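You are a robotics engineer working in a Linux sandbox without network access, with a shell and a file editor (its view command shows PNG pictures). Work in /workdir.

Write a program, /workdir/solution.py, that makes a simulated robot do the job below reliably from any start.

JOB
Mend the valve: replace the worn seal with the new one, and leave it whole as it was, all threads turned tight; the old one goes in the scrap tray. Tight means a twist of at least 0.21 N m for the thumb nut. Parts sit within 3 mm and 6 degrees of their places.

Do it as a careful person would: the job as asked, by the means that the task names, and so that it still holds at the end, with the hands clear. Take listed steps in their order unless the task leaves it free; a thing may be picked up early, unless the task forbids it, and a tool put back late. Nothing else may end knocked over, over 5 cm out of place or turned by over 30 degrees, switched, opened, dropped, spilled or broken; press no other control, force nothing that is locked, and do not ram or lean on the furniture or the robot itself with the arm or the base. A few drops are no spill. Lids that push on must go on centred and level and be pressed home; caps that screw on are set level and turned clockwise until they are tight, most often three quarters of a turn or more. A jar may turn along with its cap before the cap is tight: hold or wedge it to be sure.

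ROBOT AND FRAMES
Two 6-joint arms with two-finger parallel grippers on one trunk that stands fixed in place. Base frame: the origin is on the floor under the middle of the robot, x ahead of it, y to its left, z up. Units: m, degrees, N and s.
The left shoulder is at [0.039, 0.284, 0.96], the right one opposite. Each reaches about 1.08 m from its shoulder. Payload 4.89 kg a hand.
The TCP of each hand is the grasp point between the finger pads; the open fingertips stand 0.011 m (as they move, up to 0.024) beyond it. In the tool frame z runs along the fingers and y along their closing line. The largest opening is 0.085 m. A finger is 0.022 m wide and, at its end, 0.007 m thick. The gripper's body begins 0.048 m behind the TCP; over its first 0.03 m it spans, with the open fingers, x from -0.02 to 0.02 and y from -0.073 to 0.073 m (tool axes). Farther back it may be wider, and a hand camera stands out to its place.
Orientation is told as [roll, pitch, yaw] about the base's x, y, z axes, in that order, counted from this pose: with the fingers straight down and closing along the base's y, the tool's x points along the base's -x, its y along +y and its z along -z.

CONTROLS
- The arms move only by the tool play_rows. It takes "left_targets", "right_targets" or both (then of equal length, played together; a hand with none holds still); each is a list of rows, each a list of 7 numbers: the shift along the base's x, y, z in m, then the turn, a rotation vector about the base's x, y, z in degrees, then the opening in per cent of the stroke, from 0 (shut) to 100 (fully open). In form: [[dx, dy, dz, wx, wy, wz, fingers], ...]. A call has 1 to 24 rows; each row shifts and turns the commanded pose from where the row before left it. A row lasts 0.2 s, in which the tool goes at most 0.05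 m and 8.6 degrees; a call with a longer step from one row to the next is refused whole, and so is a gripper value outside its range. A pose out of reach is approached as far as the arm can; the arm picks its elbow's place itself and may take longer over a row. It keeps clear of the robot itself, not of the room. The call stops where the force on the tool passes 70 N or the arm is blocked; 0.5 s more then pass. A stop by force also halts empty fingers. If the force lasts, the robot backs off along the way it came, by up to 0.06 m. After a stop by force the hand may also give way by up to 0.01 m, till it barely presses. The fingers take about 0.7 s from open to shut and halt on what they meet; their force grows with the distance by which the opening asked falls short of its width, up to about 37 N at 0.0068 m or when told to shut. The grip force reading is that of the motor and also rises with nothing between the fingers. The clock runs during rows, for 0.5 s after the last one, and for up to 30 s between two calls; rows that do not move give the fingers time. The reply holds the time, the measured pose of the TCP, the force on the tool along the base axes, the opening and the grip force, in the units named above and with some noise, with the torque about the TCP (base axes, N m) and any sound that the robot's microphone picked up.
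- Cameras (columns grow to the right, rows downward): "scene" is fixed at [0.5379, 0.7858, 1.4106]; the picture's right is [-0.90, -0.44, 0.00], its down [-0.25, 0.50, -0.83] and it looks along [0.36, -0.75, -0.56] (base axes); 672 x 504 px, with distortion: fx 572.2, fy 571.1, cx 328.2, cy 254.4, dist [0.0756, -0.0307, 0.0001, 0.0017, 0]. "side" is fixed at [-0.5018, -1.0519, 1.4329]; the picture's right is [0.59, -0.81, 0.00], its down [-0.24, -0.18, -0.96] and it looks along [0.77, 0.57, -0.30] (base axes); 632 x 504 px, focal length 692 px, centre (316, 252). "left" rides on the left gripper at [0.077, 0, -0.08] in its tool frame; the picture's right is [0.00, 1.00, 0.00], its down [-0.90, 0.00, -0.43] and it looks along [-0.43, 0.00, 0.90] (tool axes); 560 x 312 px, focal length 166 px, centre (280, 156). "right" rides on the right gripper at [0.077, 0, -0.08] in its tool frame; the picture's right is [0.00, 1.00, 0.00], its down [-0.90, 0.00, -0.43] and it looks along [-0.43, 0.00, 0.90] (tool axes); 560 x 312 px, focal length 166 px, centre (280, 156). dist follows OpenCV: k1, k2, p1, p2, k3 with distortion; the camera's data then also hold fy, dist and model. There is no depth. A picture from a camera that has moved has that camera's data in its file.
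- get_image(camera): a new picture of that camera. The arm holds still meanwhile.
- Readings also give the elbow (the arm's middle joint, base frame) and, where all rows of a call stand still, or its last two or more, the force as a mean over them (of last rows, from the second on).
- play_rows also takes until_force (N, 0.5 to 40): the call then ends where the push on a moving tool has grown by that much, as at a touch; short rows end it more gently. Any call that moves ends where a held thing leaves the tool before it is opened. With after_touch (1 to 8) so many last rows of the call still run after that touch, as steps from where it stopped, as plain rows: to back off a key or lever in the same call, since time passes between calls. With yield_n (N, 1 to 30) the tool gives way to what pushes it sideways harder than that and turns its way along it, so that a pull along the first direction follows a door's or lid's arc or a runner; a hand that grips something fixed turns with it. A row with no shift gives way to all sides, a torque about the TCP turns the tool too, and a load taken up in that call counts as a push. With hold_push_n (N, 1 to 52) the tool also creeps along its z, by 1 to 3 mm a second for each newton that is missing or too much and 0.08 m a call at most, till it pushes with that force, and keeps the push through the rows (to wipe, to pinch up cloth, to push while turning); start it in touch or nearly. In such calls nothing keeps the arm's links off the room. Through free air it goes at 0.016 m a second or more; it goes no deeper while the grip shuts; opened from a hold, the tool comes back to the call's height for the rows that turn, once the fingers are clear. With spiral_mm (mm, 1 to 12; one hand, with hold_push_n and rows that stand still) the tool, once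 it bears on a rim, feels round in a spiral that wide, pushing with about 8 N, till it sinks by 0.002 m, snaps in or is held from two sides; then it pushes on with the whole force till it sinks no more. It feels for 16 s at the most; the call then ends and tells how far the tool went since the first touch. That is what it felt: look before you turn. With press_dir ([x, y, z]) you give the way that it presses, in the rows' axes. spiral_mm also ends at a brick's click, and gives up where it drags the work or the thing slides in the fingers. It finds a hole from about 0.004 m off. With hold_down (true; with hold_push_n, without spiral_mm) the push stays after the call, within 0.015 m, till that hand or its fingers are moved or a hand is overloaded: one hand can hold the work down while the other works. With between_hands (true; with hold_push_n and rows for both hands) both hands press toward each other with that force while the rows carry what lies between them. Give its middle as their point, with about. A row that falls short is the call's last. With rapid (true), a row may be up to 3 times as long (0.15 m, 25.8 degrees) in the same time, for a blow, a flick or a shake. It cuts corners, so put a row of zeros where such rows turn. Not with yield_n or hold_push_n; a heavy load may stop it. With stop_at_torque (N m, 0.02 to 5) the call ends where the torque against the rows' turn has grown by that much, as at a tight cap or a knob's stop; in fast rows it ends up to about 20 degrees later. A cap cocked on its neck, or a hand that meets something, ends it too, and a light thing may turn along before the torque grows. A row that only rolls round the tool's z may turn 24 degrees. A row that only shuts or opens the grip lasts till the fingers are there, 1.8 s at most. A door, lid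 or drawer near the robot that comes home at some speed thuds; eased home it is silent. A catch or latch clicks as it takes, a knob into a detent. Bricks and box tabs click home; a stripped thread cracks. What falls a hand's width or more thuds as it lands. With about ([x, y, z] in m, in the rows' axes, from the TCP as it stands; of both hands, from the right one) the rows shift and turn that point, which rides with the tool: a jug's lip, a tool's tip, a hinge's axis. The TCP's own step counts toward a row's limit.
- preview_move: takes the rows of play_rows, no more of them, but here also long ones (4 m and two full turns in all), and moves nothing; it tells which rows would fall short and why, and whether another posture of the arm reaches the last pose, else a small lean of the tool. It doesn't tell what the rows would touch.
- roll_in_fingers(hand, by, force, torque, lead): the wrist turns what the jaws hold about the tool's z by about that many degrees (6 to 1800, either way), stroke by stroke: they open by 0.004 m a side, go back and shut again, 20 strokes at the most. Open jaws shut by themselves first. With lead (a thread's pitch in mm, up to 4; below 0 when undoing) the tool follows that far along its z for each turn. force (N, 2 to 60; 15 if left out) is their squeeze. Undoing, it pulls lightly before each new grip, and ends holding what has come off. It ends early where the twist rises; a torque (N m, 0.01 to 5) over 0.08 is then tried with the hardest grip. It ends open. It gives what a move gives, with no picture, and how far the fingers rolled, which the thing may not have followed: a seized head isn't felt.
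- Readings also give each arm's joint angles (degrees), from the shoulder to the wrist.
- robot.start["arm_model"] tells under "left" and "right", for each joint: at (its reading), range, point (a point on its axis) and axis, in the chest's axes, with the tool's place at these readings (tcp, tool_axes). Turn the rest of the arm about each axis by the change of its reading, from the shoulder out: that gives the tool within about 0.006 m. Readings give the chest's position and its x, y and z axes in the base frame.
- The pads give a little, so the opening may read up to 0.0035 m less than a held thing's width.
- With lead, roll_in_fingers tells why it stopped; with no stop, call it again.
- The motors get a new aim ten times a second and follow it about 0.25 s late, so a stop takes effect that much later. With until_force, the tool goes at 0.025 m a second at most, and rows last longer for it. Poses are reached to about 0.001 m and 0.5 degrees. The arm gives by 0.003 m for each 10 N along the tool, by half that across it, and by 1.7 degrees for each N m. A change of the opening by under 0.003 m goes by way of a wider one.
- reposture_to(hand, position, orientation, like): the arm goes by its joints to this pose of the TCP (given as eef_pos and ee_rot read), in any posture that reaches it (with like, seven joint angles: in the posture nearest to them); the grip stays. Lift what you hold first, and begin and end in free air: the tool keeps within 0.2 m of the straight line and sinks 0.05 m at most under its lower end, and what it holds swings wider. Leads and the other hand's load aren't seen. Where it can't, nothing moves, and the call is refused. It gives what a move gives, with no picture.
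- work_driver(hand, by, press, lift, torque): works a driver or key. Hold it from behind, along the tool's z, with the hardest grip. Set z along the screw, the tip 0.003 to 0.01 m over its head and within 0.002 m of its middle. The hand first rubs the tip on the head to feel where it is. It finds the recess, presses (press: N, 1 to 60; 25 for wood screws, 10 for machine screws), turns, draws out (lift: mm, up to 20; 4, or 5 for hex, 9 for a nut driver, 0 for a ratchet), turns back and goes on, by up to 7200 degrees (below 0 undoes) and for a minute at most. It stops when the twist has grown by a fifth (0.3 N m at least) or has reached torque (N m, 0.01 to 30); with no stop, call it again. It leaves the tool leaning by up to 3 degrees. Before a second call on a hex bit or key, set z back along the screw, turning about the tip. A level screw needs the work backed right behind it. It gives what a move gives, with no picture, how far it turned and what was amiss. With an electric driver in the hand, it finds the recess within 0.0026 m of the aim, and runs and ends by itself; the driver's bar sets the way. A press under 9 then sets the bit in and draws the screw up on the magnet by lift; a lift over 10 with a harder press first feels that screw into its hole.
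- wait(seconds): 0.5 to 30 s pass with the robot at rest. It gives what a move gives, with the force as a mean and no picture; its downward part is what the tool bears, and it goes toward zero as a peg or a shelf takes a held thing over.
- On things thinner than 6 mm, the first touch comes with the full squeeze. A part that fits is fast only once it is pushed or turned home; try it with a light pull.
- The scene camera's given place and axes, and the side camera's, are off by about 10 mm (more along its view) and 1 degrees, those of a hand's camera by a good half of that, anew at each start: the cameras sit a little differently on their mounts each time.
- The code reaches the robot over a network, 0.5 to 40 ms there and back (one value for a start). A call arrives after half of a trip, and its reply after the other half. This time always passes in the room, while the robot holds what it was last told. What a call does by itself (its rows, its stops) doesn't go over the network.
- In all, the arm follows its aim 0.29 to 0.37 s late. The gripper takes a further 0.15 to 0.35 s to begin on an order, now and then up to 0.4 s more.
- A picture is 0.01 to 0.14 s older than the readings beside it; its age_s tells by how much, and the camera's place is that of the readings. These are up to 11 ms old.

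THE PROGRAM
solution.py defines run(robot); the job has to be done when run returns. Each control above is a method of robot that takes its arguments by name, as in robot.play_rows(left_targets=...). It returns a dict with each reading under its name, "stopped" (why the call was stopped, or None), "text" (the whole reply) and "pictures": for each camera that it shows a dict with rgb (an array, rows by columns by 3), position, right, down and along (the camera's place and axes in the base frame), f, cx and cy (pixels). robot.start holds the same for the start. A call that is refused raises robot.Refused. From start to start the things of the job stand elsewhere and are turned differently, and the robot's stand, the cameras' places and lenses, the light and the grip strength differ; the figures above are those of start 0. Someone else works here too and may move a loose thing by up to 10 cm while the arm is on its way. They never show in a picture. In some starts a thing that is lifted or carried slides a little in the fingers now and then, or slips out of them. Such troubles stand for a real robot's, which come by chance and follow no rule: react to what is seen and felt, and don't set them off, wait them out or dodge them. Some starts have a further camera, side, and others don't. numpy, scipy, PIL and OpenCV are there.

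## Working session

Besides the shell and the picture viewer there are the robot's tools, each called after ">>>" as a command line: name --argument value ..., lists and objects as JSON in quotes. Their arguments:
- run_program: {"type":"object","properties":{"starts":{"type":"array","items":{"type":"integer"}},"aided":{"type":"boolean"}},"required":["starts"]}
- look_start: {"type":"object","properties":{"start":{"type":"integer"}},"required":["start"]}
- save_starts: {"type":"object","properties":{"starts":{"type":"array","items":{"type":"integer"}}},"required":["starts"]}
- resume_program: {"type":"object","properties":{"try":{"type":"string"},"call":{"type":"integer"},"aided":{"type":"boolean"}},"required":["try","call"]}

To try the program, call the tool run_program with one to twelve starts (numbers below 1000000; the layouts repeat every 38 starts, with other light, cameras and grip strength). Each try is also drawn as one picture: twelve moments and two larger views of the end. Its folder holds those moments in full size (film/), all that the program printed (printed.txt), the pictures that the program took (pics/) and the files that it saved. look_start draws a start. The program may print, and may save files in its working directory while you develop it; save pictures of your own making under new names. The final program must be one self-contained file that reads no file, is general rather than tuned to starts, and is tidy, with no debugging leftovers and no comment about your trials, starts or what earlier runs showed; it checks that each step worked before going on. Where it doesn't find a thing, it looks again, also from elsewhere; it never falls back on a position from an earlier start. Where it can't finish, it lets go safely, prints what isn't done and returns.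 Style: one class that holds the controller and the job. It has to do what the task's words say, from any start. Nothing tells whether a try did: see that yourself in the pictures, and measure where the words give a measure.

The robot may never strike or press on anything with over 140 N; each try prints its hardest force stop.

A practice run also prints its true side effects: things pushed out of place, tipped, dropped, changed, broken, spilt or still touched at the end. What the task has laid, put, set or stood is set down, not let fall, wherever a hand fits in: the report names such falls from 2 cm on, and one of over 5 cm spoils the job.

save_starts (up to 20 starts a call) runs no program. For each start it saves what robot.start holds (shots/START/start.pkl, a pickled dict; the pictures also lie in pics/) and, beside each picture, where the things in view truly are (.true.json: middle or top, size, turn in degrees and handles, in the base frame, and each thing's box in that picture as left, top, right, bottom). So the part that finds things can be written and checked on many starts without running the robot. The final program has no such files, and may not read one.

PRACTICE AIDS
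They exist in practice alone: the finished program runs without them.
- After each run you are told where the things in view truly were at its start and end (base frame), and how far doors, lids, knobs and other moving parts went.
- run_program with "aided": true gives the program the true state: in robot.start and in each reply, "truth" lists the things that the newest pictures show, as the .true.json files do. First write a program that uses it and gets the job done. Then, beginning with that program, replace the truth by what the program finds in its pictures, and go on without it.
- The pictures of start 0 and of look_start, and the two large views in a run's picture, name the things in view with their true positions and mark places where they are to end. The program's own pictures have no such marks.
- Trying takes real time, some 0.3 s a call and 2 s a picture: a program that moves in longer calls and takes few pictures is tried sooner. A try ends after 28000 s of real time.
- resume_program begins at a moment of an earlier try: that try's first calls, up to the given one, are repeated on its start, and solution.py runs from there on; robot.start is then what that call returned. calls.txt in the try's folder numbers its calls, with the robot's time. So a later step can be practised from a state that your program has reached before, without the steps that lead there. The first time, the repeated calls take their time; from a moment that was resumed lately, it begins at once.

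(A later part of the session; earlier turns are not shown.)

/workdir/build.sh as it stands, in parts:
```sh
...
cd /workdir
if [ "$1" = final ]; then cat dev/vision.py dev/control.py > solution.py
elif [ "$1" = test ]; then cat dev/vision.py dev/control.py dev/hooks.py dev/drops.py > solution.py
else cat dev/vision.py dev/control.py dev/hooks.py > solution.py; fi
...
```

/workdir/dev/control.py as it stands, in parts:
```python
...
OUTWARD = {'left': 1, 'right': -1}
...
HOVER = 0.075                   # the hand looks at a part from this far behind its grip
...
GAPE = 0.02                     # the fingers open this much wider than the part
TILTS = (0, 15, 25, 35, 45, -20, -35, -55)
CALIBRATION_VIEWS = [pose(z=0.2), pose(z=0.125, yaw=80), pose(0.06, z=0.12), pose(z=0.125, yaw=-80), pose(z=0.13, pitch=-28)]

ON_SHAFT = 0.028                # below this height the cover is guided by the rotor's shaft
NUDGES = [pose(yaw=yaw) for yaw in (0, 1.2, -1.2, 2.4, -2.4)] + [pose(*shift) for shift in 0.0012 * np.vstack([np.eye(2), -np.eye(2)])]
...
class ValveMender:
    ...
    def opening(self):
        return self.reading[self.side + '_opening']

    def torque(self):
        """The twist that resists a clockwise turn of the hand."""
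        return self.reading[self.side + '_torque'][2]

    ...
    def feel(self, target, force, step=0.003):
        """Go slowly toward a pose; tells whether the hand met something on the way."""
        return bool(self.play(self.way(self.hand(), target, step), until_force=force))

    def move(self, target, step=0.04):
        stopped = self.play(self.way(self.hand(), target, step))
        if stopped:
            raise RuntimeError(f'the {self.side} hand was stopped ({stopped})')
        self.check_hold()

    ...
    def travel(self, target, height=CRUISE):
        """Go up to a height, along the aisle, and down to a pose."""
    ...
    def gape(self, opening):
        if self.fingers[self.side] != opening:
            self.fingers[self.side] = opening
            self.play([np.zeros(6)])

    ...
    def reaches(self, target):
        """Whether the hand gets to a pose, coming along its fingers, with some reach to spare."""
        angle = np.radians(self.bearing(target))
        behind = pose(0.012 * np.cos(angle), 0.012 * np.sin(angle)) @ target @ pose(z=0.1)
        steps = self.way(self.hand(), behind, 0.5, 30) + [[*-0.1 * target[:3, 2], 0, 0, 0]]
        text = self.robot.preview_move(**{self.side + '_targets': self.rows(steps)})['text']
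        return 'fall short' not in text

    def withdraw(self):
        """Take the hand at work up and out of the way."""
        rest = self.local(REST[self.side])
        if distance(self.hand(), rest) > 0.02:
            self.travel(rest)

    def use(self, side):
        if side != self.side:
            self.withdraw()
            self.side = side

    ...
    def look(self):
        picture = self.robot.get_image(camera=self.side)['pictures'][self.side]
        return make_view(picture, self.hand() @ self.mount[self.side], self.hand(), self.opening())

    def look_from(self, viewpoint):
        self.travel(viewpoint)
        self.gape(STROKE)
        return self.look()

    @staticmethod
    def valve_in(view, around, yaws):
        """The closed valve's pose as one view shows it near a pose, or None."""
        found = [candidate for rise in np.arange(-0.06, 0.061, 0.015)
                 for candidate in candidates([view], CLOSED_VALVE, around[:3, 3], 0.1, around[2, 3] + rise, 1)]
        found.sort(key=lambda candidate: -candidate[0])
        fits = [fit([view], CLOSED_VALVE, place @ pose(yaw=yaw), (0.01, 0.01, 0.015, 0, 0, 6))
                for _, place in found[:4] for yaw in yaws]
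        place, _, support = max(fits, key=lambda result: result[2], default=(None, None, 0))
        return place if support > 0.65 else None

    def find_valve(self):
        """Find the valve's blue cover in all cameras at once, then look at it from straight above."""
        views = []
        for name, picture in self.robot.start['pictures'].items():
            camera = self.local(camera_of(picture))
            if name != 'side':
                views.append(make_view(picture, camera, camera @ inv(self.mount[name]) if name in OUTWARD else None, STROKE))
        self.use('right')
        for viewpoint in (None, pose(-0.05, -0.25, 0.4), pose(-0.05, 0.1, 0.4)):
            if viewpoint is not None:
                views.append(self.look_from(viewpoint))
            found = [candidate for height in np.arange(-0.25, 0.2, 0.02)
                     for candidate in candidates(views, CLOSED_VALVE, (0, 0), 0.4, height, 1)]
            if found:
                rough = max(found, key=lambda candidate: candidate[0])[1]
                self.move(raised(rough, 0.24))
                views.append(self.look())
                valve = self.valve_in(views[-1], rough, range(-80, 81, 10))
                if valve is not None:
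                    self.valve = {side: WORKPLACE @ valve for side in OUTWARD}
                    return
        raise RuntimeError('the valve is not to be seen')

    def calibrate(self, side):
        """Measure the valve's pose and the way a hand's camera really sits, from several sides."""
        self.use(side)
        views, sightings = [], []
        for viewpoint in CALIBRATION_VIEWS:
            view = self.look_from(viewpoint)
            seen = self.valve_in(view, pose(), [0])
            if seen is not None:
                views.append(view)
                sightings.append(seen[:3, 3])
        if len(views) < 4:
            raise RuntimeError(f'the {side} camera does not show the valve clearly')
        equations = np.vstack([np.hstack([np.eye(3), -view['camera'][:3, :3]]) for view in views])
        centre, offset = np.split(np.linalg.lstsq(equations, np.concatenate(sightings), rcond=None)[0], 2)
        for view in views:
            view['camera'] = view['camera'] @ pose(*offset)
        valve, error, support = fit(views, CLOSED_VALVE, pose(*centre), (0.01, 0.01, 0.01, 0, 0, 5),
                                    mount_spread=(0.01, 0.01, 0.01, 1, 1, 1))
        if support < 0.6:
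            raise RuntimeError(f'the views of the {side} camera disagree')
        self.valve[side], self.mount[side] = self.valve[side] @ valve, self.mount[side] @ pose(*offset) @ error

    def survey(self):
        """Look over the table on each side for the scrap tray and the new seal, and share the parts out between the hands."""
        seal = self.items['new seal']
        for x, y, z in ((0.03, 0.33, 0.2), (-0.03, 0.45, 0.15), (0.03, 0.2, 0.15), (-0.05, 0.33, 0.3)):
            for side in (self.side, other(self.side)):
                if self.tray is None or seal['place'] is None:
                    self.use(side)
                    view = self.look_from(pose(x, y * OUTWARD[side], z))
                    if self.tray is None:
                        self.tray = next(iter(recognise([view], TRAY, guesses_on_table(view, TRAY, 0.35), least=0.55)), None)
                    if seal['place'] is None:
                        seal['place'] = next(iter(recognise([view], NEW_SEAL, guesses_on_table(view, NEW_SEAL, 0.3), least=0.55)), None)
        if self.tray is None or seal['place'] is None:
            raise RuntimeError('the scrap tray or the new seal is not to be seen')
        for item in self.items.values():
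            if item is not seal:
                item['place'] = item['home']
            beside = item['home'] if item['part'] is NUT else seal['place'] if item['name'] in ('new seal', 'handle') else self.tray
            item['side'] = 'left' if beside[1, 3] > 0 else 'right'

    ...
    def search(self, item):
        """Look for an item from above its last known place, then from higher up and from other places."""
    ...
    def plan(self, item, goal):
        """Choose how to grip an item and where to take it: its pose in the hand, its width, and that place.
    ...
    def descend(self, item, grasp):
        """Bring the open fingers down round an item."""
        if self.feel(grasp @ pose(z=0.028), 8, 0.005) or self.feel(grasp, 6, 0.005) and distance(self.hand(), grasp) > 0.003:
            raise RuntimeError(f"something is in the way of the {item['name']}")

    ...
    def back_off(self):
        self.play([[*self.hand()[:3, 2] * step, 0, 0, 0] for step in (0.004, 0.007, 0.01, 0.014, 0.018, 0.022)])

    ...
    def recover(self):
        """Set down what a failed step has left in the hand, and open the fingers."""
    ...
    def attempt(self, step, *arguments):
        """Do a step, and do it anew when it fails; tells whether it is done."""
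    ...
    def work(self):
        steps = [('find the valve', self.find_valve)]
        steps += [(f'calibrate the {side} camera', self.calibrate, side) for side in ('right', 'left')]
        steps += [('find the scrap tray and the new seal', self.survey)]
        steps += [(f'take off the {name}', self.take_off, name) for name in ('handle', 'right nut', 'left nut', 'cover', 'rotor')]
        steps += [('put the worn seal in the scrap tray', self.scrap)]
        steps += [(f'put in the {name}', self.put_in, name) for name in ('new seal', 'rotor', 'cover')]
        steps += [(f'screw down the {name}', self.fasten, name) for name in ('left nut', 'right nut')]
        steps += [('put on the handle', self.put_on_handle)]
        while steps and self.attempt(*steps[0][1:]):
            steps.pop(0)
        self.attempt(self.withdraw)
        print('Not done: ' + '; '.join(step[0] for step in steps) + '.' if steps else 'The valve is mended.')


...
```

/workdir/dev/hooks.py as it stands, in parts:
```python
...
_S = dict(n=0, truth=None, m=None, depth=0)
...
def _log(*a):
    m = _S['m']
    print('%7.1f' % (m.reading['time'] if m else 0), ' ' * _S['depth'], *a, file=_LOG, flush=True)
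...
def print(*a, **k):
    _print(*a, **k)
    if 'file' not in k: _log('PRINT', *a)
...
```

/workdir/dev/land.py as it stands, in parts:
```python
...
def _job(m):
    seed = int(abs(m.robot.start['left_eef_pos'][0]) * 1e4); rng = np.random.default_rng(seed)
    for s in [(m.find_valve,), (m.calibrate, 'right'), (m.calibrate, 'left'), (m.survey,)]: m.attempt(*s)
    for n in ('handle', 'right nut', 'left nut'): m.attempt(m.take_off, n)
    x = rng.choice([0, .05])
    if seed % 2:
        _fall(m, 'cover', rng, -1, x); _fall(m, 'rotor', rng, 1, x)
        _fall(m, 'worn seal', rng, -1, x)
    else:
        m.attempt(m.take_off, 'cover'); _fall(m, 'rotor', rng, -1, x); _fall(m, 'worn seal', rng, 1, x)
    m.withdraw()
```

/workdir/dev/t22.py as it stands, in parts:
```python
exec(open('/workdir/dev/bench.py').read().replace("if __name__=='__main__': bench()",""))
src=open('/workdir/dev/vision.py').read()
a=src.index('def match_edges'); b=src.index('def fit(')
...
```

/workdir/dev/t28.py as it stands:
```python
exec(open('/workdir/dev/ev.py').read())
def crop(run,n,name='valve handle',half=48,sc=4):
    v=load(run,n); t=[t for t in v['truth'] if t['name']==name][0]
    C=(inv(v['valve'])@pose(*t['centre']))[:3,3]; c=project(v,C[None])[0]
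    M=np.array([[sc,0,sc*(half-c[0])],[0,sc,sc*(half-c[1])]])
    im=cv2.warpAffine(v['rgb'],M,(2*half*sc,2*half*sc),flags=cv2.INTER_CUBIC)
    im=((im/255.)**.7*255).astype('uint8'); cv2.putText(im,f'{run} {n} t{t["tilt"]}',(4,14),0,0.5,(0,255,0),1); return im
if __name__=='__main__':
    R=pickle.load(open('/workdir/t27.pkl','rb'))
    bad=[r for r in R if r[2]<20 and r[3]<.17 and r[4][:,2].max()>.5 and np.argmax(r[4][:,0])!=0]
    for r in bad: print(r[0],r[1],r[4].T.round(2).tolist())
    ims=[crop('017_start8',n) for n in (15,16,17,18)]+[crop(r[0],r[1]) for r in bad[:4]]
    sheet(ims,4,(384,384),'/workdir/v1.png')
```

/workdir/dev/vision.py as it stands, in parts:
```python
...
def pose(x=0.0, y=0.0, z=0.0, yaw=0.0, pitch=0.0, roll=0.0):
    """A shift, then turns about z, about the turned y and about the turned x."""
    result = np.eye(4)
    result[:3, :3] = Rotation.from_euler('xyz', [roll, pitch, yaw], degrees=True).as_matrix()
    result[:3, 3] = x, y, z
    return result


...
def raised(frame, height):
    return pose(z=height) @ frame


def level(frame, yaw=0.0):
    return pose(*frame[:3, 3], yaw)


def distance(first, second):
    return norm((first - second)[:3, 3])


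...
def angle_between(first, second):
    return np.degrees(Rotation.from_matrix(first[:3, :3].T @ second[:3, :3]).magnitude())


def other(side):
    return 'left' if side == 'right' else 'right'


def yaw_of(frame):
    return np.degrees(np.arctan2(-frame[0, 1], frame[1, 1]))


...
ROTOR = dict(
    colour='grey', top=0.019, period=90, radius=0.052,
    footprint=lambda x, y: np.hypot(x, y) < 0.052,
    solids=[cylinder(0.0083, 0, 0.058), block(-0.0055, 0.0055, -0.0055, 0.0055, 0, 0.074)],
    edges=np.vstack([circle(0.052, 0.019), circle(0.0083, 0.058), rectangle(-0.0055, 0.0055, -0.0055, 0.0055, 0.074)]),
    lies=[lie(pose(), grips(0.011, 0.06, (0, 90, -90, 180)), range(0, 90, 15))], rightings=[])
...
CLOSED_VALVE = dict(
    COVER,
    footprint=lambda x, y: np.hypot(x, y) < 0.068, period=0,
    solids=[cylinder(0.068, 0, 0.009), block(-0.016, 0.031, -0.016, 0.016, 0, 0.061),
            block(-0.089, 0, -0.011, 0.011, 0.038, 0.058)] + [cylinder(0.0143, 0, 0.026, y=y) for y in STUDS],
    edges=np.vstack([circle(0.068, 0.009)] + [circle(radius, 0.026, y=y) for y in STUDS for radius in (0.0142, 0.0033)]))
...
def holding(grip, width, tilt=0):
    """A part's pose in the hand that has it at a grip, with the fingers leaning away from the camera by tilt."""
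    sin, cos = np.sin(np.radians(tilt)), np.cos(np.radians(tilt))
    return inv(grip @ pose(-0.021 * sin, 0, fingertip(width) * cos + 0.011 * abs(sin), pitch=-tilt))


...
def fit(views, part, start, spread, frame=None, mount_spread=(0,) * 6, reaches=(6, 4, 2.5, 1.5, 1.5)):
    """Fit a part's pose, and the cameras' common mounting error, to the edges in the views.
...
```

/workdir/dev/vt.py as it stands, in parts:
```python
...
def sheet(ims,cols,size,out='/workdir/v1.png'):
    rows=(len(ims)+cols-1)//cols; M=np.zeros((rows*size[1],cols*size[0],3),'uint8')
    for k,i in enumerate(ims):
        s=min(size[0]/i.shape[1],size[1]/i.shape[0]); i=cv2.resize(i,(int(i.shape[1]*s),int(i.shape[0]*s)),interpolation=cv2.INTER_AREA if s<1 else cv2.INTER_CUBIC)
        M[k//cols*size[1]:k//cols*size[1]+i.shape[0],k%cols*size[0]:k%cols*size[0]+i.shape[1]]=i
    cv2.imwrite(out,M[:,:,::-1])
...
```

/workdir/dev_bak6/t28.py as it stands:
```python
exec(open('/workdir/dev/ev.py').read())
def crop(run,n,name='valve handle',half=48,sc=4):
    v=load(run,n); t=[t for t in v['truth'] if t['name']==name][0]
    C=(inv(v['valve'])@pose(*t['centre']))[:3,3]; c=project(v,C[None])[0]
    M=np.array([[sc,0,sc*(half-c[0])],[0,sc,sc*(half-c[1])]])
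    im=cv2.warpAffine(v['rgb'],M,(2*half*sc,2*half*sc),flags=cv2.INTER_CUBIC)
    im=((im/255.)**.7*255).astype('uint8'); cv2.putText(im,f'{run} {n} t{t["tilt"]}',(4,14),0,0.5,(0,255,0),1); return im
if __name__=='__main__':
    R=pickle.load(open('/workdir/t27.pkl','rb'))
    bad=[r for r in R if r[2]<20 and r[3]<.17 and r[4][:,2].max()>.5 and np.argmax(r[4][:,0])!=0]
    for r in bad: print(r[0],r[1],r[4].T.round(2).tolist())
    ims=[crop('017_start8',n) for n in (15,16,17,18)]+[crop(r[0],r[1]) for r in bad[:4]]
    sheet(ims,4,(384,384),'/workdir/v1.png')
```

```bash
cd /workdir && sed 's/T\[[^]]*\]//;s/ \+/ /g' runs/020_start5/log.txt | awk '/take_off handle/{on=1} on' | cut -c1-200 | head -60; grep LANDED runs/020*/log.txt | sed 's/runs.020_start//;s/.log.txt//;s/ \+/ /g' | sort -k4,5 | cut -c1-140
```

```text
 63.3 > take_off handle
 66.1 play 9 r [-253.4 -349. 427.1 0.3 -0.2 0.1] F[0.0, 0.0, 0.0] op 85.1/0 
 67.0 play 1 r [-250.7 -348. 422.8 -0.1 0.3 -0.5] F[-0.1, 1.1, -0.2] op 85.1/0 
 67.0 > pick handle 
 67.0 plan handle GOAL grasp [-0.9 0. 59.3 0. -2. 0. ] end [ 1.4 260. -98.5 0. -6.3 0. ] hand [ -1.5 260. -72.7 0. -6.3 0. ]
 68.6 play 1 l [-249.4 550.5 326.7 -0.1 -0. 0.2] F[0.3, 0.0, 0.2] op 48.6/0 
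 73.3 play 16 l [ -0.9 1.1 136.2 0.3 -2.1 -0.1] F[0.1, -0.2, 0.7] op 48.6/0 
 74.4 play 1 l [ -3.9 -2.1 133.8 0.3 -2. -0.1] F[0.7, -0.2, -0.1] op 48.6/0 
 74.4 LOOK 14
 74.4 recognise grey [ 1. -0.5 33.9 -0.3 -2.1 0.3] {0: (0.74, 0.97)} n1 0.0s
 74.4 note handle [ 1.2 -0.3 33.3 0. -2. 0.4] truth yaw -0 tilt 2 err [ 0.6 -0.3 -17.5] snap
 76.2 play 1 l [ -3.5 -0.6 133.9 -0.4 -2. -0.1] F[-1.3, -0.6, -0.7] op 48.6/0 
 78.8 play 10 {'until_force': 8} l [-2.1 -0.1 86.5 0.1 -1.9 0.4] F[0.0, 1.1, 0.8] op 48.6/0 
 80.7 play 6 {'until_force': 6} l [ 1.1 -1.2 60. 0.1 -1.9 0.4] F[-0.1, -0.1, -0.1] op 48.6/0 
 81.6 play 1 l [ 0.3 -0.7 60. -0.2 -2.3 0.4] F[0.5, 0.0, 1.0] op 48.6/0 
 82.4 play 1 l [ 0.1 -0.5 59. 0.1 -1.9 0.4] F[0.5, 0.1, 0.4] op 48.6/0 
 84.3 play 1 l [ 0.1 -0.3 59. 0.1 -1.9 0.4] F[1.0, -0.7, 0.4] op 39.8/35 
 85.6 play 1 l [ 0.1 -0.3 59. 0.1 -1.9 0.4] F[-0.1, 0.6, 0.4] op 48.3/0 
 85.6 PRINT Trouble: the fingers did not close on the handle.
 85.6 > take_off handle
 85.6 > pick handle 
 85.6 plan handle GOAL grasp [ 0.3 -0.4 59.3 0. -2. 0.4] end [ 1.4 260. -98.5 0. -6.3 0. ] hand [ -1.5 260. -72.7 0. -6.3 0. ]
 86.8 play 2 l [ -1.3 0.9 134.7 0.1 -2. 0.4] F[0.4, -0.4, -1.0] op 48.3/0 
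 86.8 LOOK 15
 86.8 recognise grey [ 1.5 -0.2 33.5 0. -2. 0.4] {0: (0.7, 0.97)} n1 0.0s
 86.8 note handle [ 1.5 -0.2 33.3 0. -2. 0.4] truth yaw -0 tilt 2 err [ 0.9 -0.2 -17.5] snap
 89.5 play 10 {'until_force': 8} l [-2.5 -0.7 88. 0.1 -1.9 0.4] F[0.4, 0.7, 0.7] op 48.3/0 
 91.4 play 6 {'until_force': 6} l [ 2. -0.8 58.2 -0.2 -2.3 0.4] F[0.8, -0.3, 0.4] op 48.3/0 
 92.3 play 1 l [ 0.5 0.7 59. 0.1 -1.9 0.4] F[0.4, -0.1, -0.9] op 48.3/0 
 93.3 play 1 l [ 0.2 0.3 59.4 0.2 -1.9 0.4] F[-0.3, -0.5, -0.6] op 48.3/0 
 95.2 play 1 l [ 0.2 0. 60. 0.1 -1.9 0.1] F[-0.1, -1.7, -0.1] op 40.0/34 
 96.4 play 1 l [ 0.2 0. 60. 0.1 -1.9 0.1] F[0.4, 0.3, 0.2] op 48.5/0 
 96.4 PRINT Trouble: the fingers did not close on the handle.
 96.4 > take_off handle
 96.4 > pick handle 
 96.4 plan handle GOAL grasp [ 0.6 -0.2 59.3 0. -2. 0.4] end [ 1.4 260. -98.5 0. -6.3 0. ] hand [ -1.5 260. -72.7 0. -6.3 0. ]
 97.6 play 2 l [ -1.5 -3.7 132.3 -0.4 -1.8 0.6] F[0.3, 0.7, -0.3] op 48.5/0 
 97.6 LOOK 16
 97.6 recognise grey [ 1.9 -0.9 33. -0.1 -2. 0.2] {0: (0.72, 0.98)} n1 0.0s
 97.6 note handle [ 1.8 -0.9 33.3 0. -2. 0.2] truth yaw -0 tilt 2 err [ 1.2 -0.9 -17.5] snap
 98.5 play 1 l [ -2.2 0.8 135.1 0. -2.3 0. ] F[0.0, 0.9, -0.4] op 48.5/0 
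 101.2 play 10 {'until_force': 8} l [ 0.9 0.8 86.9 0.1 -2.2 0.5] F[0.2, 0.3, 0.6] op 48.5/0 
 103.1 play 6 {'until_force': 6} l [-0.2 -0.6 60.2 -0.2 -1.8 0. ] F[0.3, -0.2, -0.5] op 48.5/0 
 103.9 play 1 l [ 0.4 -1.4 59.3 0.1 -2.1 0. ] F[0.1, 0.7, 0.7] op 48.5/0 
 105.8 play 1 l [ 0.6 -0.4 59.6 0.3 -2. 0.1] F[-2.7, 2.5, -0.1] op 40.0/34 
 108.0 play 1 l [ 0.6 -0.4 59.5 0.2 -2.1 0.1] F[0.0, 0.5, -0.7] op 48.4/0 
 108.0 PRINT Trouble: the fingers did not close on the handle.
 108.0 > take_off handle
 108.0 > pick handle 
 108.0 plan handle GOAL grasp [ 0.9 -0.9 59.3 0. -2. 0.2] end [ 1.4 260. -98.5 0. -6.3 0. ] hand [ -1.5 260. -72.7 0. -6.3 0. ]
 109.1 play 2 l [ -0.7 0.5 134.3 -0.2 -1.9 0.6] F[-0.2, 1.1, -0.7] op 48.4/0 
 109.1 LOOK 17
 109.1 recognise grey [ 1.7 -0.4 33.1 0.1 -1.9 0.1] {0: (0.66, 0.97)} n1 0.0s
 109.1 note handle [ 1.6 -0.4 33.3 0. -2. 0.1] truth yaw -0 tilt 2 err [ 1. -0.4 -17.5] snap
 111.9 play 10 {'until_force': 8} l [-2.7 -2.4 87.3 0.3 -2.1 0.1] F[-0.2, 0.3, 0.0] op 48.4/0 
 113.7 play 6 {'until_force': 6} l [ 1.1 -1. 58. -0.1 -1.7 -0.4] F[-0.1, -0.6, 0.7] op 48.4/0 
 114.7 play 1 l [ 0.4 -0.5 59.2 0. -2.3 0.1] F[-0.9, 0.5, 1.0] op 48.4/0 
 116.6 play 1 l [ 0.4 -0.3 59.2 0.1 -2. 0.1] F[-2.3, 2.0, 0.4] op 39.8/35 
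 118.3 play 1 l [ 0.4 -0.3 59.2 0.1 -2.1 0.1] F[0.0, -0.2, 0.2] op 48.5/0 
 118.3 PRINT Trouble: the fingers did not close on the handle.
0: 363.9 LANDED cover from y 139 x 0 at [-262. -32.7 -825.6] yaw -166.0 tilt 180 view 25
12: 378.8 LANDED cover from y 115 x 50 at [ 87.3 -231.7 -86. ] yaw 31.0 tilt 180 view 25
2: 354.9 LANDED cover from y 165 x 0 at [ 70.9 -155.3 -77.5] yaw -139.0 tilt 6 view 25
7: 368.5 LANDED cover from y 86 x 50 at [ 32.8 -209.9 -86.6] yaw 150.0 tilt 180 view 25
0: 392.6 LANDED rotor from y 149 x 0 at [ -0.3 153.3 -55.8] yaw -91.0 tilt 8 view 28
10: 400.8 LANDED rotor from y 134 x 50 at [ 64.1 -247.8 -72.1] yaw 113.0 tilt 129 view 28
11: 427.1 LANDED rotor from y 125 x 0 at [ 1.9 -160.8 -56.1] yaw -91.0 tilt 7 view 29
12: 408.7 LANDED rotor from y 133 x 50 at [ 65.4 230.3 -72.8] yaw 50.0 tilt 131 view 28
1: 418.5 LANDED rotor from y 131 x 0 at [ 0.3 -240.7 -73.6] yaw 90.0 tilt 131 view 29
2: 385.2 LANDED rotor from y 168 x 0 at [ 0.7 167.3 -62.7] yaw -89.0 tilt 0 view 28
3: 405.8 LANDED rotor from y 80 x 50 at [ 117.6 -125.8 -54.5] yaw -158.0 tilt 9 view 28
4: 393.5 LANDED rotor from y 98 x 0 at [ -1.5 -322.8 -62.6] yaw -91.0 tilt 0 view 28
6: 410.6 LANDED rotor from y 108 x 0 at [ 2.2 -214.1 -74.4] yaw 92.0 tilt 131 view 28
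7: 399.7 LANDED rotor from y 120 x 50 at [ 52.5 279.8 -71.5] yaw 88.0 tilt 129 view 28
9: 380.1 LANDED rotor from y 133 x 50 at [ 59. -209.9 -47.6] yaw -151.0 tilt 90 view 28
0: 424.1 LANDED worn seal from y 101 x 0 at [ 0.3 -115.7 -45.6] yaw -102.0 tilt 75 view 31
10: 433.4 LANDED worn seal from y 47 x 50 at [10.8 50. 10.3] yaw -90.0 tilt 0 view 31
11: 459.1 LANDED worn seal from y 126 x 0 at [ 2.2 208.2 -88.3] yaw 84.0 tilt 173 view 32
12: 439.5 LANDED worn seal from y 66 x 50 at [ 16.6 -65.6 10. ] yaw -122.0 tilt 0 view 31
1: 449.6 LANDED worn seal from y 135 x 0 at [ 2.1 125.4 -48. ] yaw -86.0 tilt 62 view 32
2: 414.7 LANDED worn seal from y 99 x 0 at [ -32.8 -114.5 -46.5] yaw -40.0 tilt 70 view 31
3: 440.0 LANDED worn seal from y 97 x 50 at [-37.5 166.7 -89.6] yaw 118.0 tilt 180 view 31
4: 424.2 LANDED worn seal from y 53 x 0 at [21. 56.4 9.6] yaw -79.0 tilt 0 view 31
6: 442.2 LANDED worn seal from y 49 x 0 at [11.1 41. 10.3] yaw -94.0 tilt 0 view 31
7: 432.3 LANDED worn seal from y 118 x 50 at [ 28.9 -120.9 -49.6] yaw -124.0 tilt 62 view 31
9: 413.5 LANDED worn seal from y 122 x 50 at [ 21.5 141.3 -90.4] yaw -104.0 tilt 178 view 31
```

View /workdir/runs/020_start5/film.png

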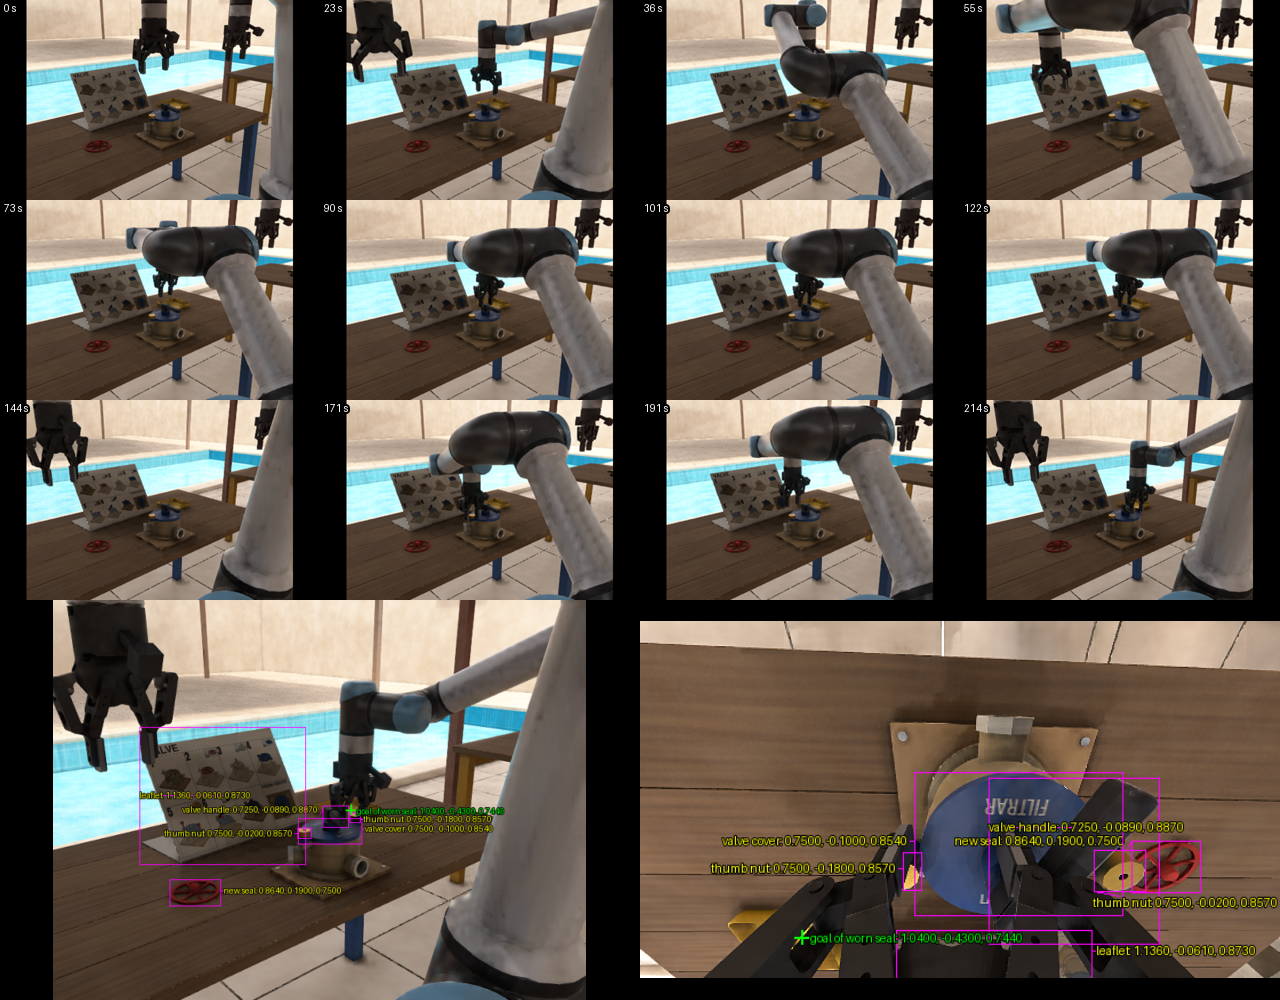

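```bash
cd /workdir && grep -E "valve_in|calibrate|LOOK" runs/020_start5/log.txt | head -26 | sed 's/ \+/ /g' | cut -c1-220; grep -E "calibrate" runs/017_start5/log.txt | sed 's/ \+/ /g' | cut -c1-200; python - <<'EOF'
import re,glob,numpy as np
for side in ('left','right'):
    A=[]
    for f in sorted(glob.glob('/workdir/runs/0[12]*/log.txt')):
        for l in open(f):
            m=re.search(r'calibrate %s \[(.*?)\] mount \[(.*?)\] \[.*\(([\d.]+), -1\), \d+\]'%side,l) or re.search(r'calibrate %s \[(.*?)\] mount \[(.*?)\](.*)'%side,l)
            if m: A.append((float(m.group(1).split()[2]),f.split('/')[-2]))
    A.sort(); print(side,len(A),A[:4],A[-3:])
EOF
```

```text
 11.6 LOOK 1
 11.6 valve_in [ 50. -104.8 -13.6 0. 0. -0.1] [(0.83, -1), (0.83, -1), (0.82, -1), (0.65, -1), 68]
 13.8 LOOK 2
 13.8 valve_in [-0.5 -0.6 -0.2 0. 0. -0.1] [(0.8, -1), (0.79, -1), (0.79, -1), (0.33, -1), 4]
 17.0 LOOK 3
 17.0 valve_in [ 4.2 2.4 0.1 0. 0. -0.3] [(0.76, -1), (0.41, -1), (0.3, -1), (0.29, -1), 4]
 20.2 LOOK 4
 20.2 valve_in [-0.6 0.2 0.5 0. 0. -0.1] [(0.77, -1), (0.32, -1), (0.32, -1), (0.21, -1), 4]
 23.4 LOOK 5
 23.4 valve_in [-5.2 4.8 0.1 0. 0. -0.2] [(0.78, -1), (0.77, -1), (0.29, -1), (0.27, -1), 4]
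 27.3 LOOK 6
 27.3 valve_in None [(0.64, -1), (0.32, -1), (0.19, -1), (0.17, -1), 4]
 27.3 calibrate right [ 749.7 -100.5 726.3 0. 0. 0.3] mount [-75.4 3.1 -29.3 112.8 114. 25.4] [(0.78, -1), 1]
 35.8 LOOK 7
 35.8 valve_in [-1.5 7.9 14.6 0. 0. -0.2] [(0.79, -1), (0.78, -1), (0.57, -1), (0.27, -1), 4]
 39.8 LOOK 8
 39.8 valve_in [-3.2 2.7 14.5 0. 0. 0.1] [(0.76, -1), (0.29, -1), (0.23, -1), (0.2, -1), 4]
 43.9 LOOK 9
 43.9 valve_in [-3.6 6.8 14.9 0. 0. 0. ] [(0.76, -1), (0.31, -1), (0.2, -1), (0.2, -1), 4]
 47.9 LOOK 10
 47.9 valve_in [ 3.2 7.6 14.5 0. 0. 0.7] [(0.75, -1), (0.27, -1), (0.27, -1), (0.23, -1), 4]
 51.9 LOOK 11
 51.9 valve_in None [(0.65, -1), (0.25, -1), (0.22, -1), (0.16, -1), 4]
 51.9 calibrate left [ 750.4 -100. 823.2 0. 0. 0.1] mount [-73.3 -3.9 53.1 113.4 113.4 25.3] [(0.75, -1), 1]
 55.6 LOOK 12
 63.3 LOOK 13
 27.9 calibrate right [ 750.1 -100.2 839.6 0. 0. 0.1] mount [-75.9 2.2 84.2 113.2 113.7 25.8] [(0.77, -1), 1]
 53.8 calibrate left [ 750.2 -100.3 839.4 0. 0. -0.1] mount [-73.5 -3.2 69.5 113.5 113.3 25.1] [(0.74, -1), 1]
left 39 [(823.2, '020_start5'), (839.3, '018_start36'), (839.3, '020_start11'), (839.4, '017_start5')] [(840.4, '018_start32'), (840.4, '020_start4'), (840.4, '020_start9')]
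right 39 [(726.3, '020_start5'), (838.9, '018_start13'), (838.9, '019_start9'), (839.0, '019_start8')] [(840.6, '020_start7'), (841.4, '020_start6'), (841.5, '016_start6')]
```

```bash
cd /workdir
cat > dev/t31.py <<'EOF'
exec(open('/workdir/dev/t28.py').read().split("if __name__")[0])
L=[('020_start12',25,'valve cover'),('020_start2',25,'valve cover'),('020_start10',28,'valve rotor'),('020_start1',28,'valve rotor'),('020_start9',28,'valve rotor'),('020_start0',28,'valve rotor'),
('020_start0',30,'worn seal'),('020_start1',32,'worn seal'),('020_start2',30,'worn seal'),('020_start7',31,'worn seal'),('020_start11',32,'worn seal'),('020_start3',31,'worn seal')]
ims=[crop(*a,half=80,sc=2) for a in L]
sheet(ims,4,(320,320),'/workdir/v1.png')
EOF
python dev/t31.py
```

```text
(no output)
```

View /workdir/v1.png

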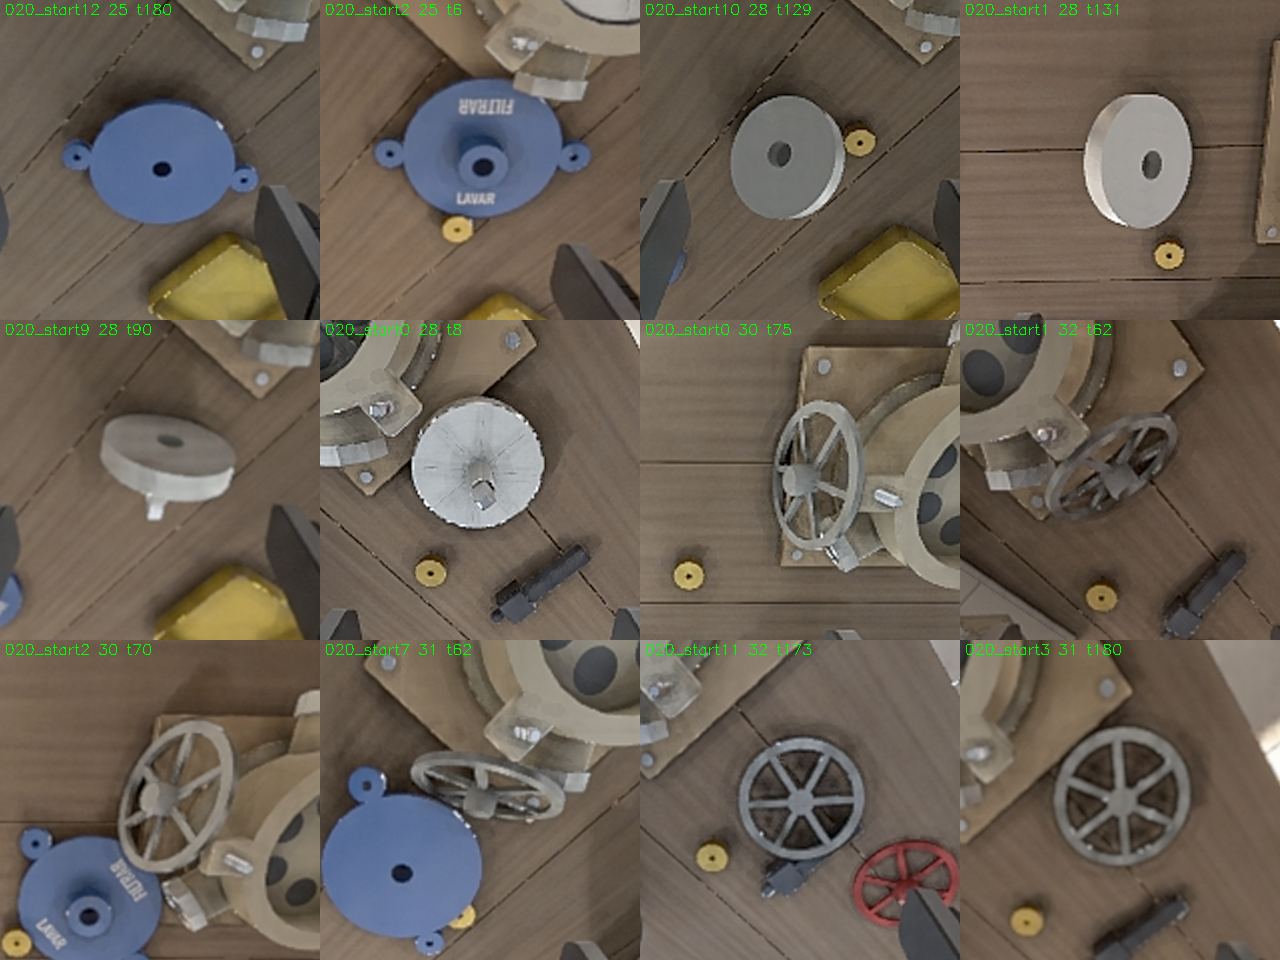

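```bash
cd /workdir
python - <<'EOF'
s=open('dev/control.py').read()
def rep(a,b):
    global s
    assert s.count(a)==1,(s.count(a),a)
    s=s.replace(a,b)
rep("""CALIBRATION_VIEWS = [pose(z=0.2), pose(z=0.125, yaw=80), pose(0.06, z=0.12), pose(z=0.125, yaw=-80), pose(z=0.13, pitch=-28)]
""","""CALIBRATION_VIEWS = [pose(z=0.2), pose(z=0.125, yaw=80), pose(0.06, z=0.12), pose(z=0.125, yaw=-80),
                     pose(z=0.13, pitch=-28), pose(z=0.14, roll=25), pose(z=0.14, roll=-25)]
""")
rep("""    def valve_in(view, around, yaws):""","""    def valve_in(view, around, yaws, least):""")
rep("return place if support > 0.65 else None","return place if support > least else None")
rep("rough, range(-80, 81, 10))","rough, range(-80, 81, 10), 0.62)")
a=s.index("    def calibrate(self, side):"); b=s.index("    def survey(self):")
s=s[:a]+'''    def calibrate(self, side):
        """Measure the valve's pose and the way a hand's camera really sits, from several sides and slants."""
        self.use(side)
        views, sightings = [], []
        for viewpoint in CALIBRATION_VIEWS:
            view = self.look_from(viewpoint)
            seen = self.valve_in(view, pose(), [0], 0.55)
            if seen is not None:
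                views.append(view)
                sightings.append(seen[:3, 3])
        if len(views) < len(CALIBRATION_VIEWS) - 2:
            raise RuntimeError(f'the {side} camera does not show the valve clearly')
        equations = np.vstack([np.hstack([np.eye(3), -view['camera'][:3, :3]]) for view in views])
        centre, offset = np.split(np.linalg.lstsq(equations, np.concatenate(sightings), rcond=None)[0], 2)
        for view in views:
            view['camera'] = view['camera'] @ pose(*offset)
        valve, error, support = fit(views, CLOSED_VALVE, pose(*centre), (0.01, 0.01, 0.01, 0, 0, 5),
                                    mount_spread=(0.01, 0.01, 0.01, 1, 1, 1))
        if support < 0.58 or norm(offset) > 0.04:
            raise RuntimeError(f'the views of the {side} camera disagree')
        self.valve[side], self.mount[side] = self.valve[side] @ valve, self.mount[side] @ pose(*offset) @ error

    def calibrate_both(self):
        for side in (self.side, other(self.side)):
            self.calibrate(side)
        if distance(*self.valve.values()) > 0.004:
            raise RuntimeError('the two hands disagree about the place of the valve')

'''+s[b:]
rep("""        steps = [('find the valve', self.find_valve)]
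        steps += [(f'calibrate the {side} camera', self.calibrate, side) for side in ('right', 'left')]
        steps += [('find the scrap tray and the new seal', self.survey)]
""","""        steps = [('find the valve', self.find_valve), ('calibrate the cameras', self.calibrate_both),
                 ('find the scrap tray and the new seal', self.survey)]
""")
open('dev/control.py','w').write(s)
for f in ('dev/drops.py','dev/land.py'):
    s=open(f).read().replace("(m.calibrate, 'right'), (m.calibrate, 'left')","(m.calibrate_both,)"); open(f,'w').write(s)
EOF
cat > dev/exp1.py <<'EOF'


# ================= calibration, stem squaring and two hands close together =================
def _tr(m, name):
    m.look(); t = [t for t in _S['truth'] if t['name'] == name]
    return (t[0]['yaw'], t[0]['centre']) if t else None
def _job(m):
    for s in [(m.find_valve,), (m.calibrate_both,), (m.survey,), (m.take_off, 'handle')]:
        if not m.attempt(*s): return
    rotor = m.items['rotor']; grip, width = ROTOR['lies'][0]['grips'][0]
    grasp = level(rotor['home']) @ inv(holding(grip, width))
    m.gape(width + GAPE); m.travel(raised(grasp, HOVER)); m.descend(rotor, grasp)
    for a in (8, 15, 25, 38):
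        m.gape(0); m.move(pose(yaw=a) @ grasp); t = m.torque(); m.gape(width + GAPE); m.move(grasp)
        before = _tr(m, 'valve rotor'); m.gape(0); op = m.opening(); m.gape(width + GAPE)
        _log('SQUARE', a, t, before, op, _tr(m, 'valve rotor'))
    m.back_off(); m.withdraw()
    for lean, yl, yr, gap in ((50, 0, 90, .01), (64, 0, 90, 0), (64, 0, 180, .03), (64, 90, -90, .03), (64, -90, 90, .03), (75, 0, 90, 0)):
        for side, yaw in (('left', yl), ('right', yr)):
            m.side = side; m.gape(.045)
            hand = pose(.02, 0, .18) @ pose(roll=-OUTWARD[side] * lean) @ pose(0, 0, .018 + gap, yaw * .85)
            ok = m.reaches(hand)
            try:
                m.travel(hand @ pose(z=HOVER), .2); stop = m.feel(hand, 6, .005)
            except Exception as e: stop = str(e)
            _log('MEET', lean, side, yaw, ok, stop, 'off %.1f mm %.1f deg' % (1000 * distance(m.hand(), hand), angle_between(m.hand(), hand)), m.reading[side + '_joint angles'])
        for side in OUTWARD:
            m.side = side; m.back_off(); m.withdraw()
EOF
python - <<'EOF'
s=open('/workdir/dev/vision.py').read()
a="    return np.degrees(np.arctan2(-frame[0, 1], frame[1, 1]))\n"
assert a in s
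s=s.replace(a,"    \"\"\"The turn about the vertical that is left when the lean is taken out.\"\"\"\n    return np.degrees(np.arctan2(frame[1, 0] - frame[0, 1], frame[0, 0] + frame[1, 1]))\n")
open('/workdir/dev/vision.py','w').write(s)
EOF
cat dev/vision.py dev/control.py dev/hooks.py dev/exp1.py > solution.py && python -m py_compile solution.py
```

```text
(no output)
```

>>> run_program --starts '[5,6]' --aided true

```text
start 5: the program ran to its end; ended at 350 s after 196 calls; force stops 0; side effects: none; picture: runs/021_start5/film.png
truly, at the start (base frame, m): new seal middle [0.864, 0.19, 0.75], turned 112.0 degrees; valve cover middle [0.75, -0.1, 0.854], turned -90.0 degrees; valve handle middle [0.722, -0.1, 0.886], turned -90.0 degrees; thumb nut middle [0.75, -0.02, 0.857], turned -90.0 degrees; thumb nut middle [0.75, -0.18, 0.857], turned -90.0 degrees; scrap tray top [1.04, -0.43, 0.744], turned -90.0 degrees
truly, at the end (base frame, m): new seal middle [0.864, 0.19, 0.75], turned 112.0 degrees; valve rotor middle [0.751, -0.1, 0.855], turned -52.0 degrees; valve cover middle [0.75, -0.1, 0.854], turned -90.0 degrees; valve handle middle [0.72, 0.181, 0.751], turned -90.0 degrees; thumb nut middle [0.75, -0.02, 0.857], turned -90.0 degrees; thumb nut middle [0.75, -0.18, 0.857], turned -90.0 degrees; scrap tray top [1.04, -0.43, 0.744], turned -90.0 degrees
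time 350.1 pictures 28

start 6: the program ran to its end; ended at 356 s after 208 calls; force stops 0; side effects: none; picture: runs/021_start6/film.png
truly, at the start (base frame, m): new seal middle [0.874, 0.455, 0.75], turned 40.0 degrees; valve cover middle [0.8, 0.1, 0.854], turned -90.0 degrees; valve handle middle [0.772, 0.1, 0.886], turned -90.0 degrees; thumb nut middle [0.8, 0.18, 0.857], turned -90.0 degrees; thumb nut middle [0.8, 0.02, 0.857], turned -90.0 degrees; scrap tray top [1.09, -0.23, 0.744], turned -90.0 degrees
truly, at the end (base frame, m): new seal middle [0.874, 0.455, 0.75], turned 40.0 degrees; valve rotor middle [0.8, 0.099, 0.855], turned -53.0 degrees; valve cover middle [0.8, 0.1, 0.854], turned -90.0 degrees; valve handle middle [0.825, 0.352, 0.751], turned -90.0 degrees; thumb nut middle [0.8, 0.18, 0.857], turned -90.0 degrees; thumb nut middle [0.8, 0.02, 0.857], turned -90.0 degrees; scrap tray top [1.09, -0.23, 0.744], turned -90.0 degrees
Trouble: something is in the way of the handle.
time 355.8 pictures 30
```

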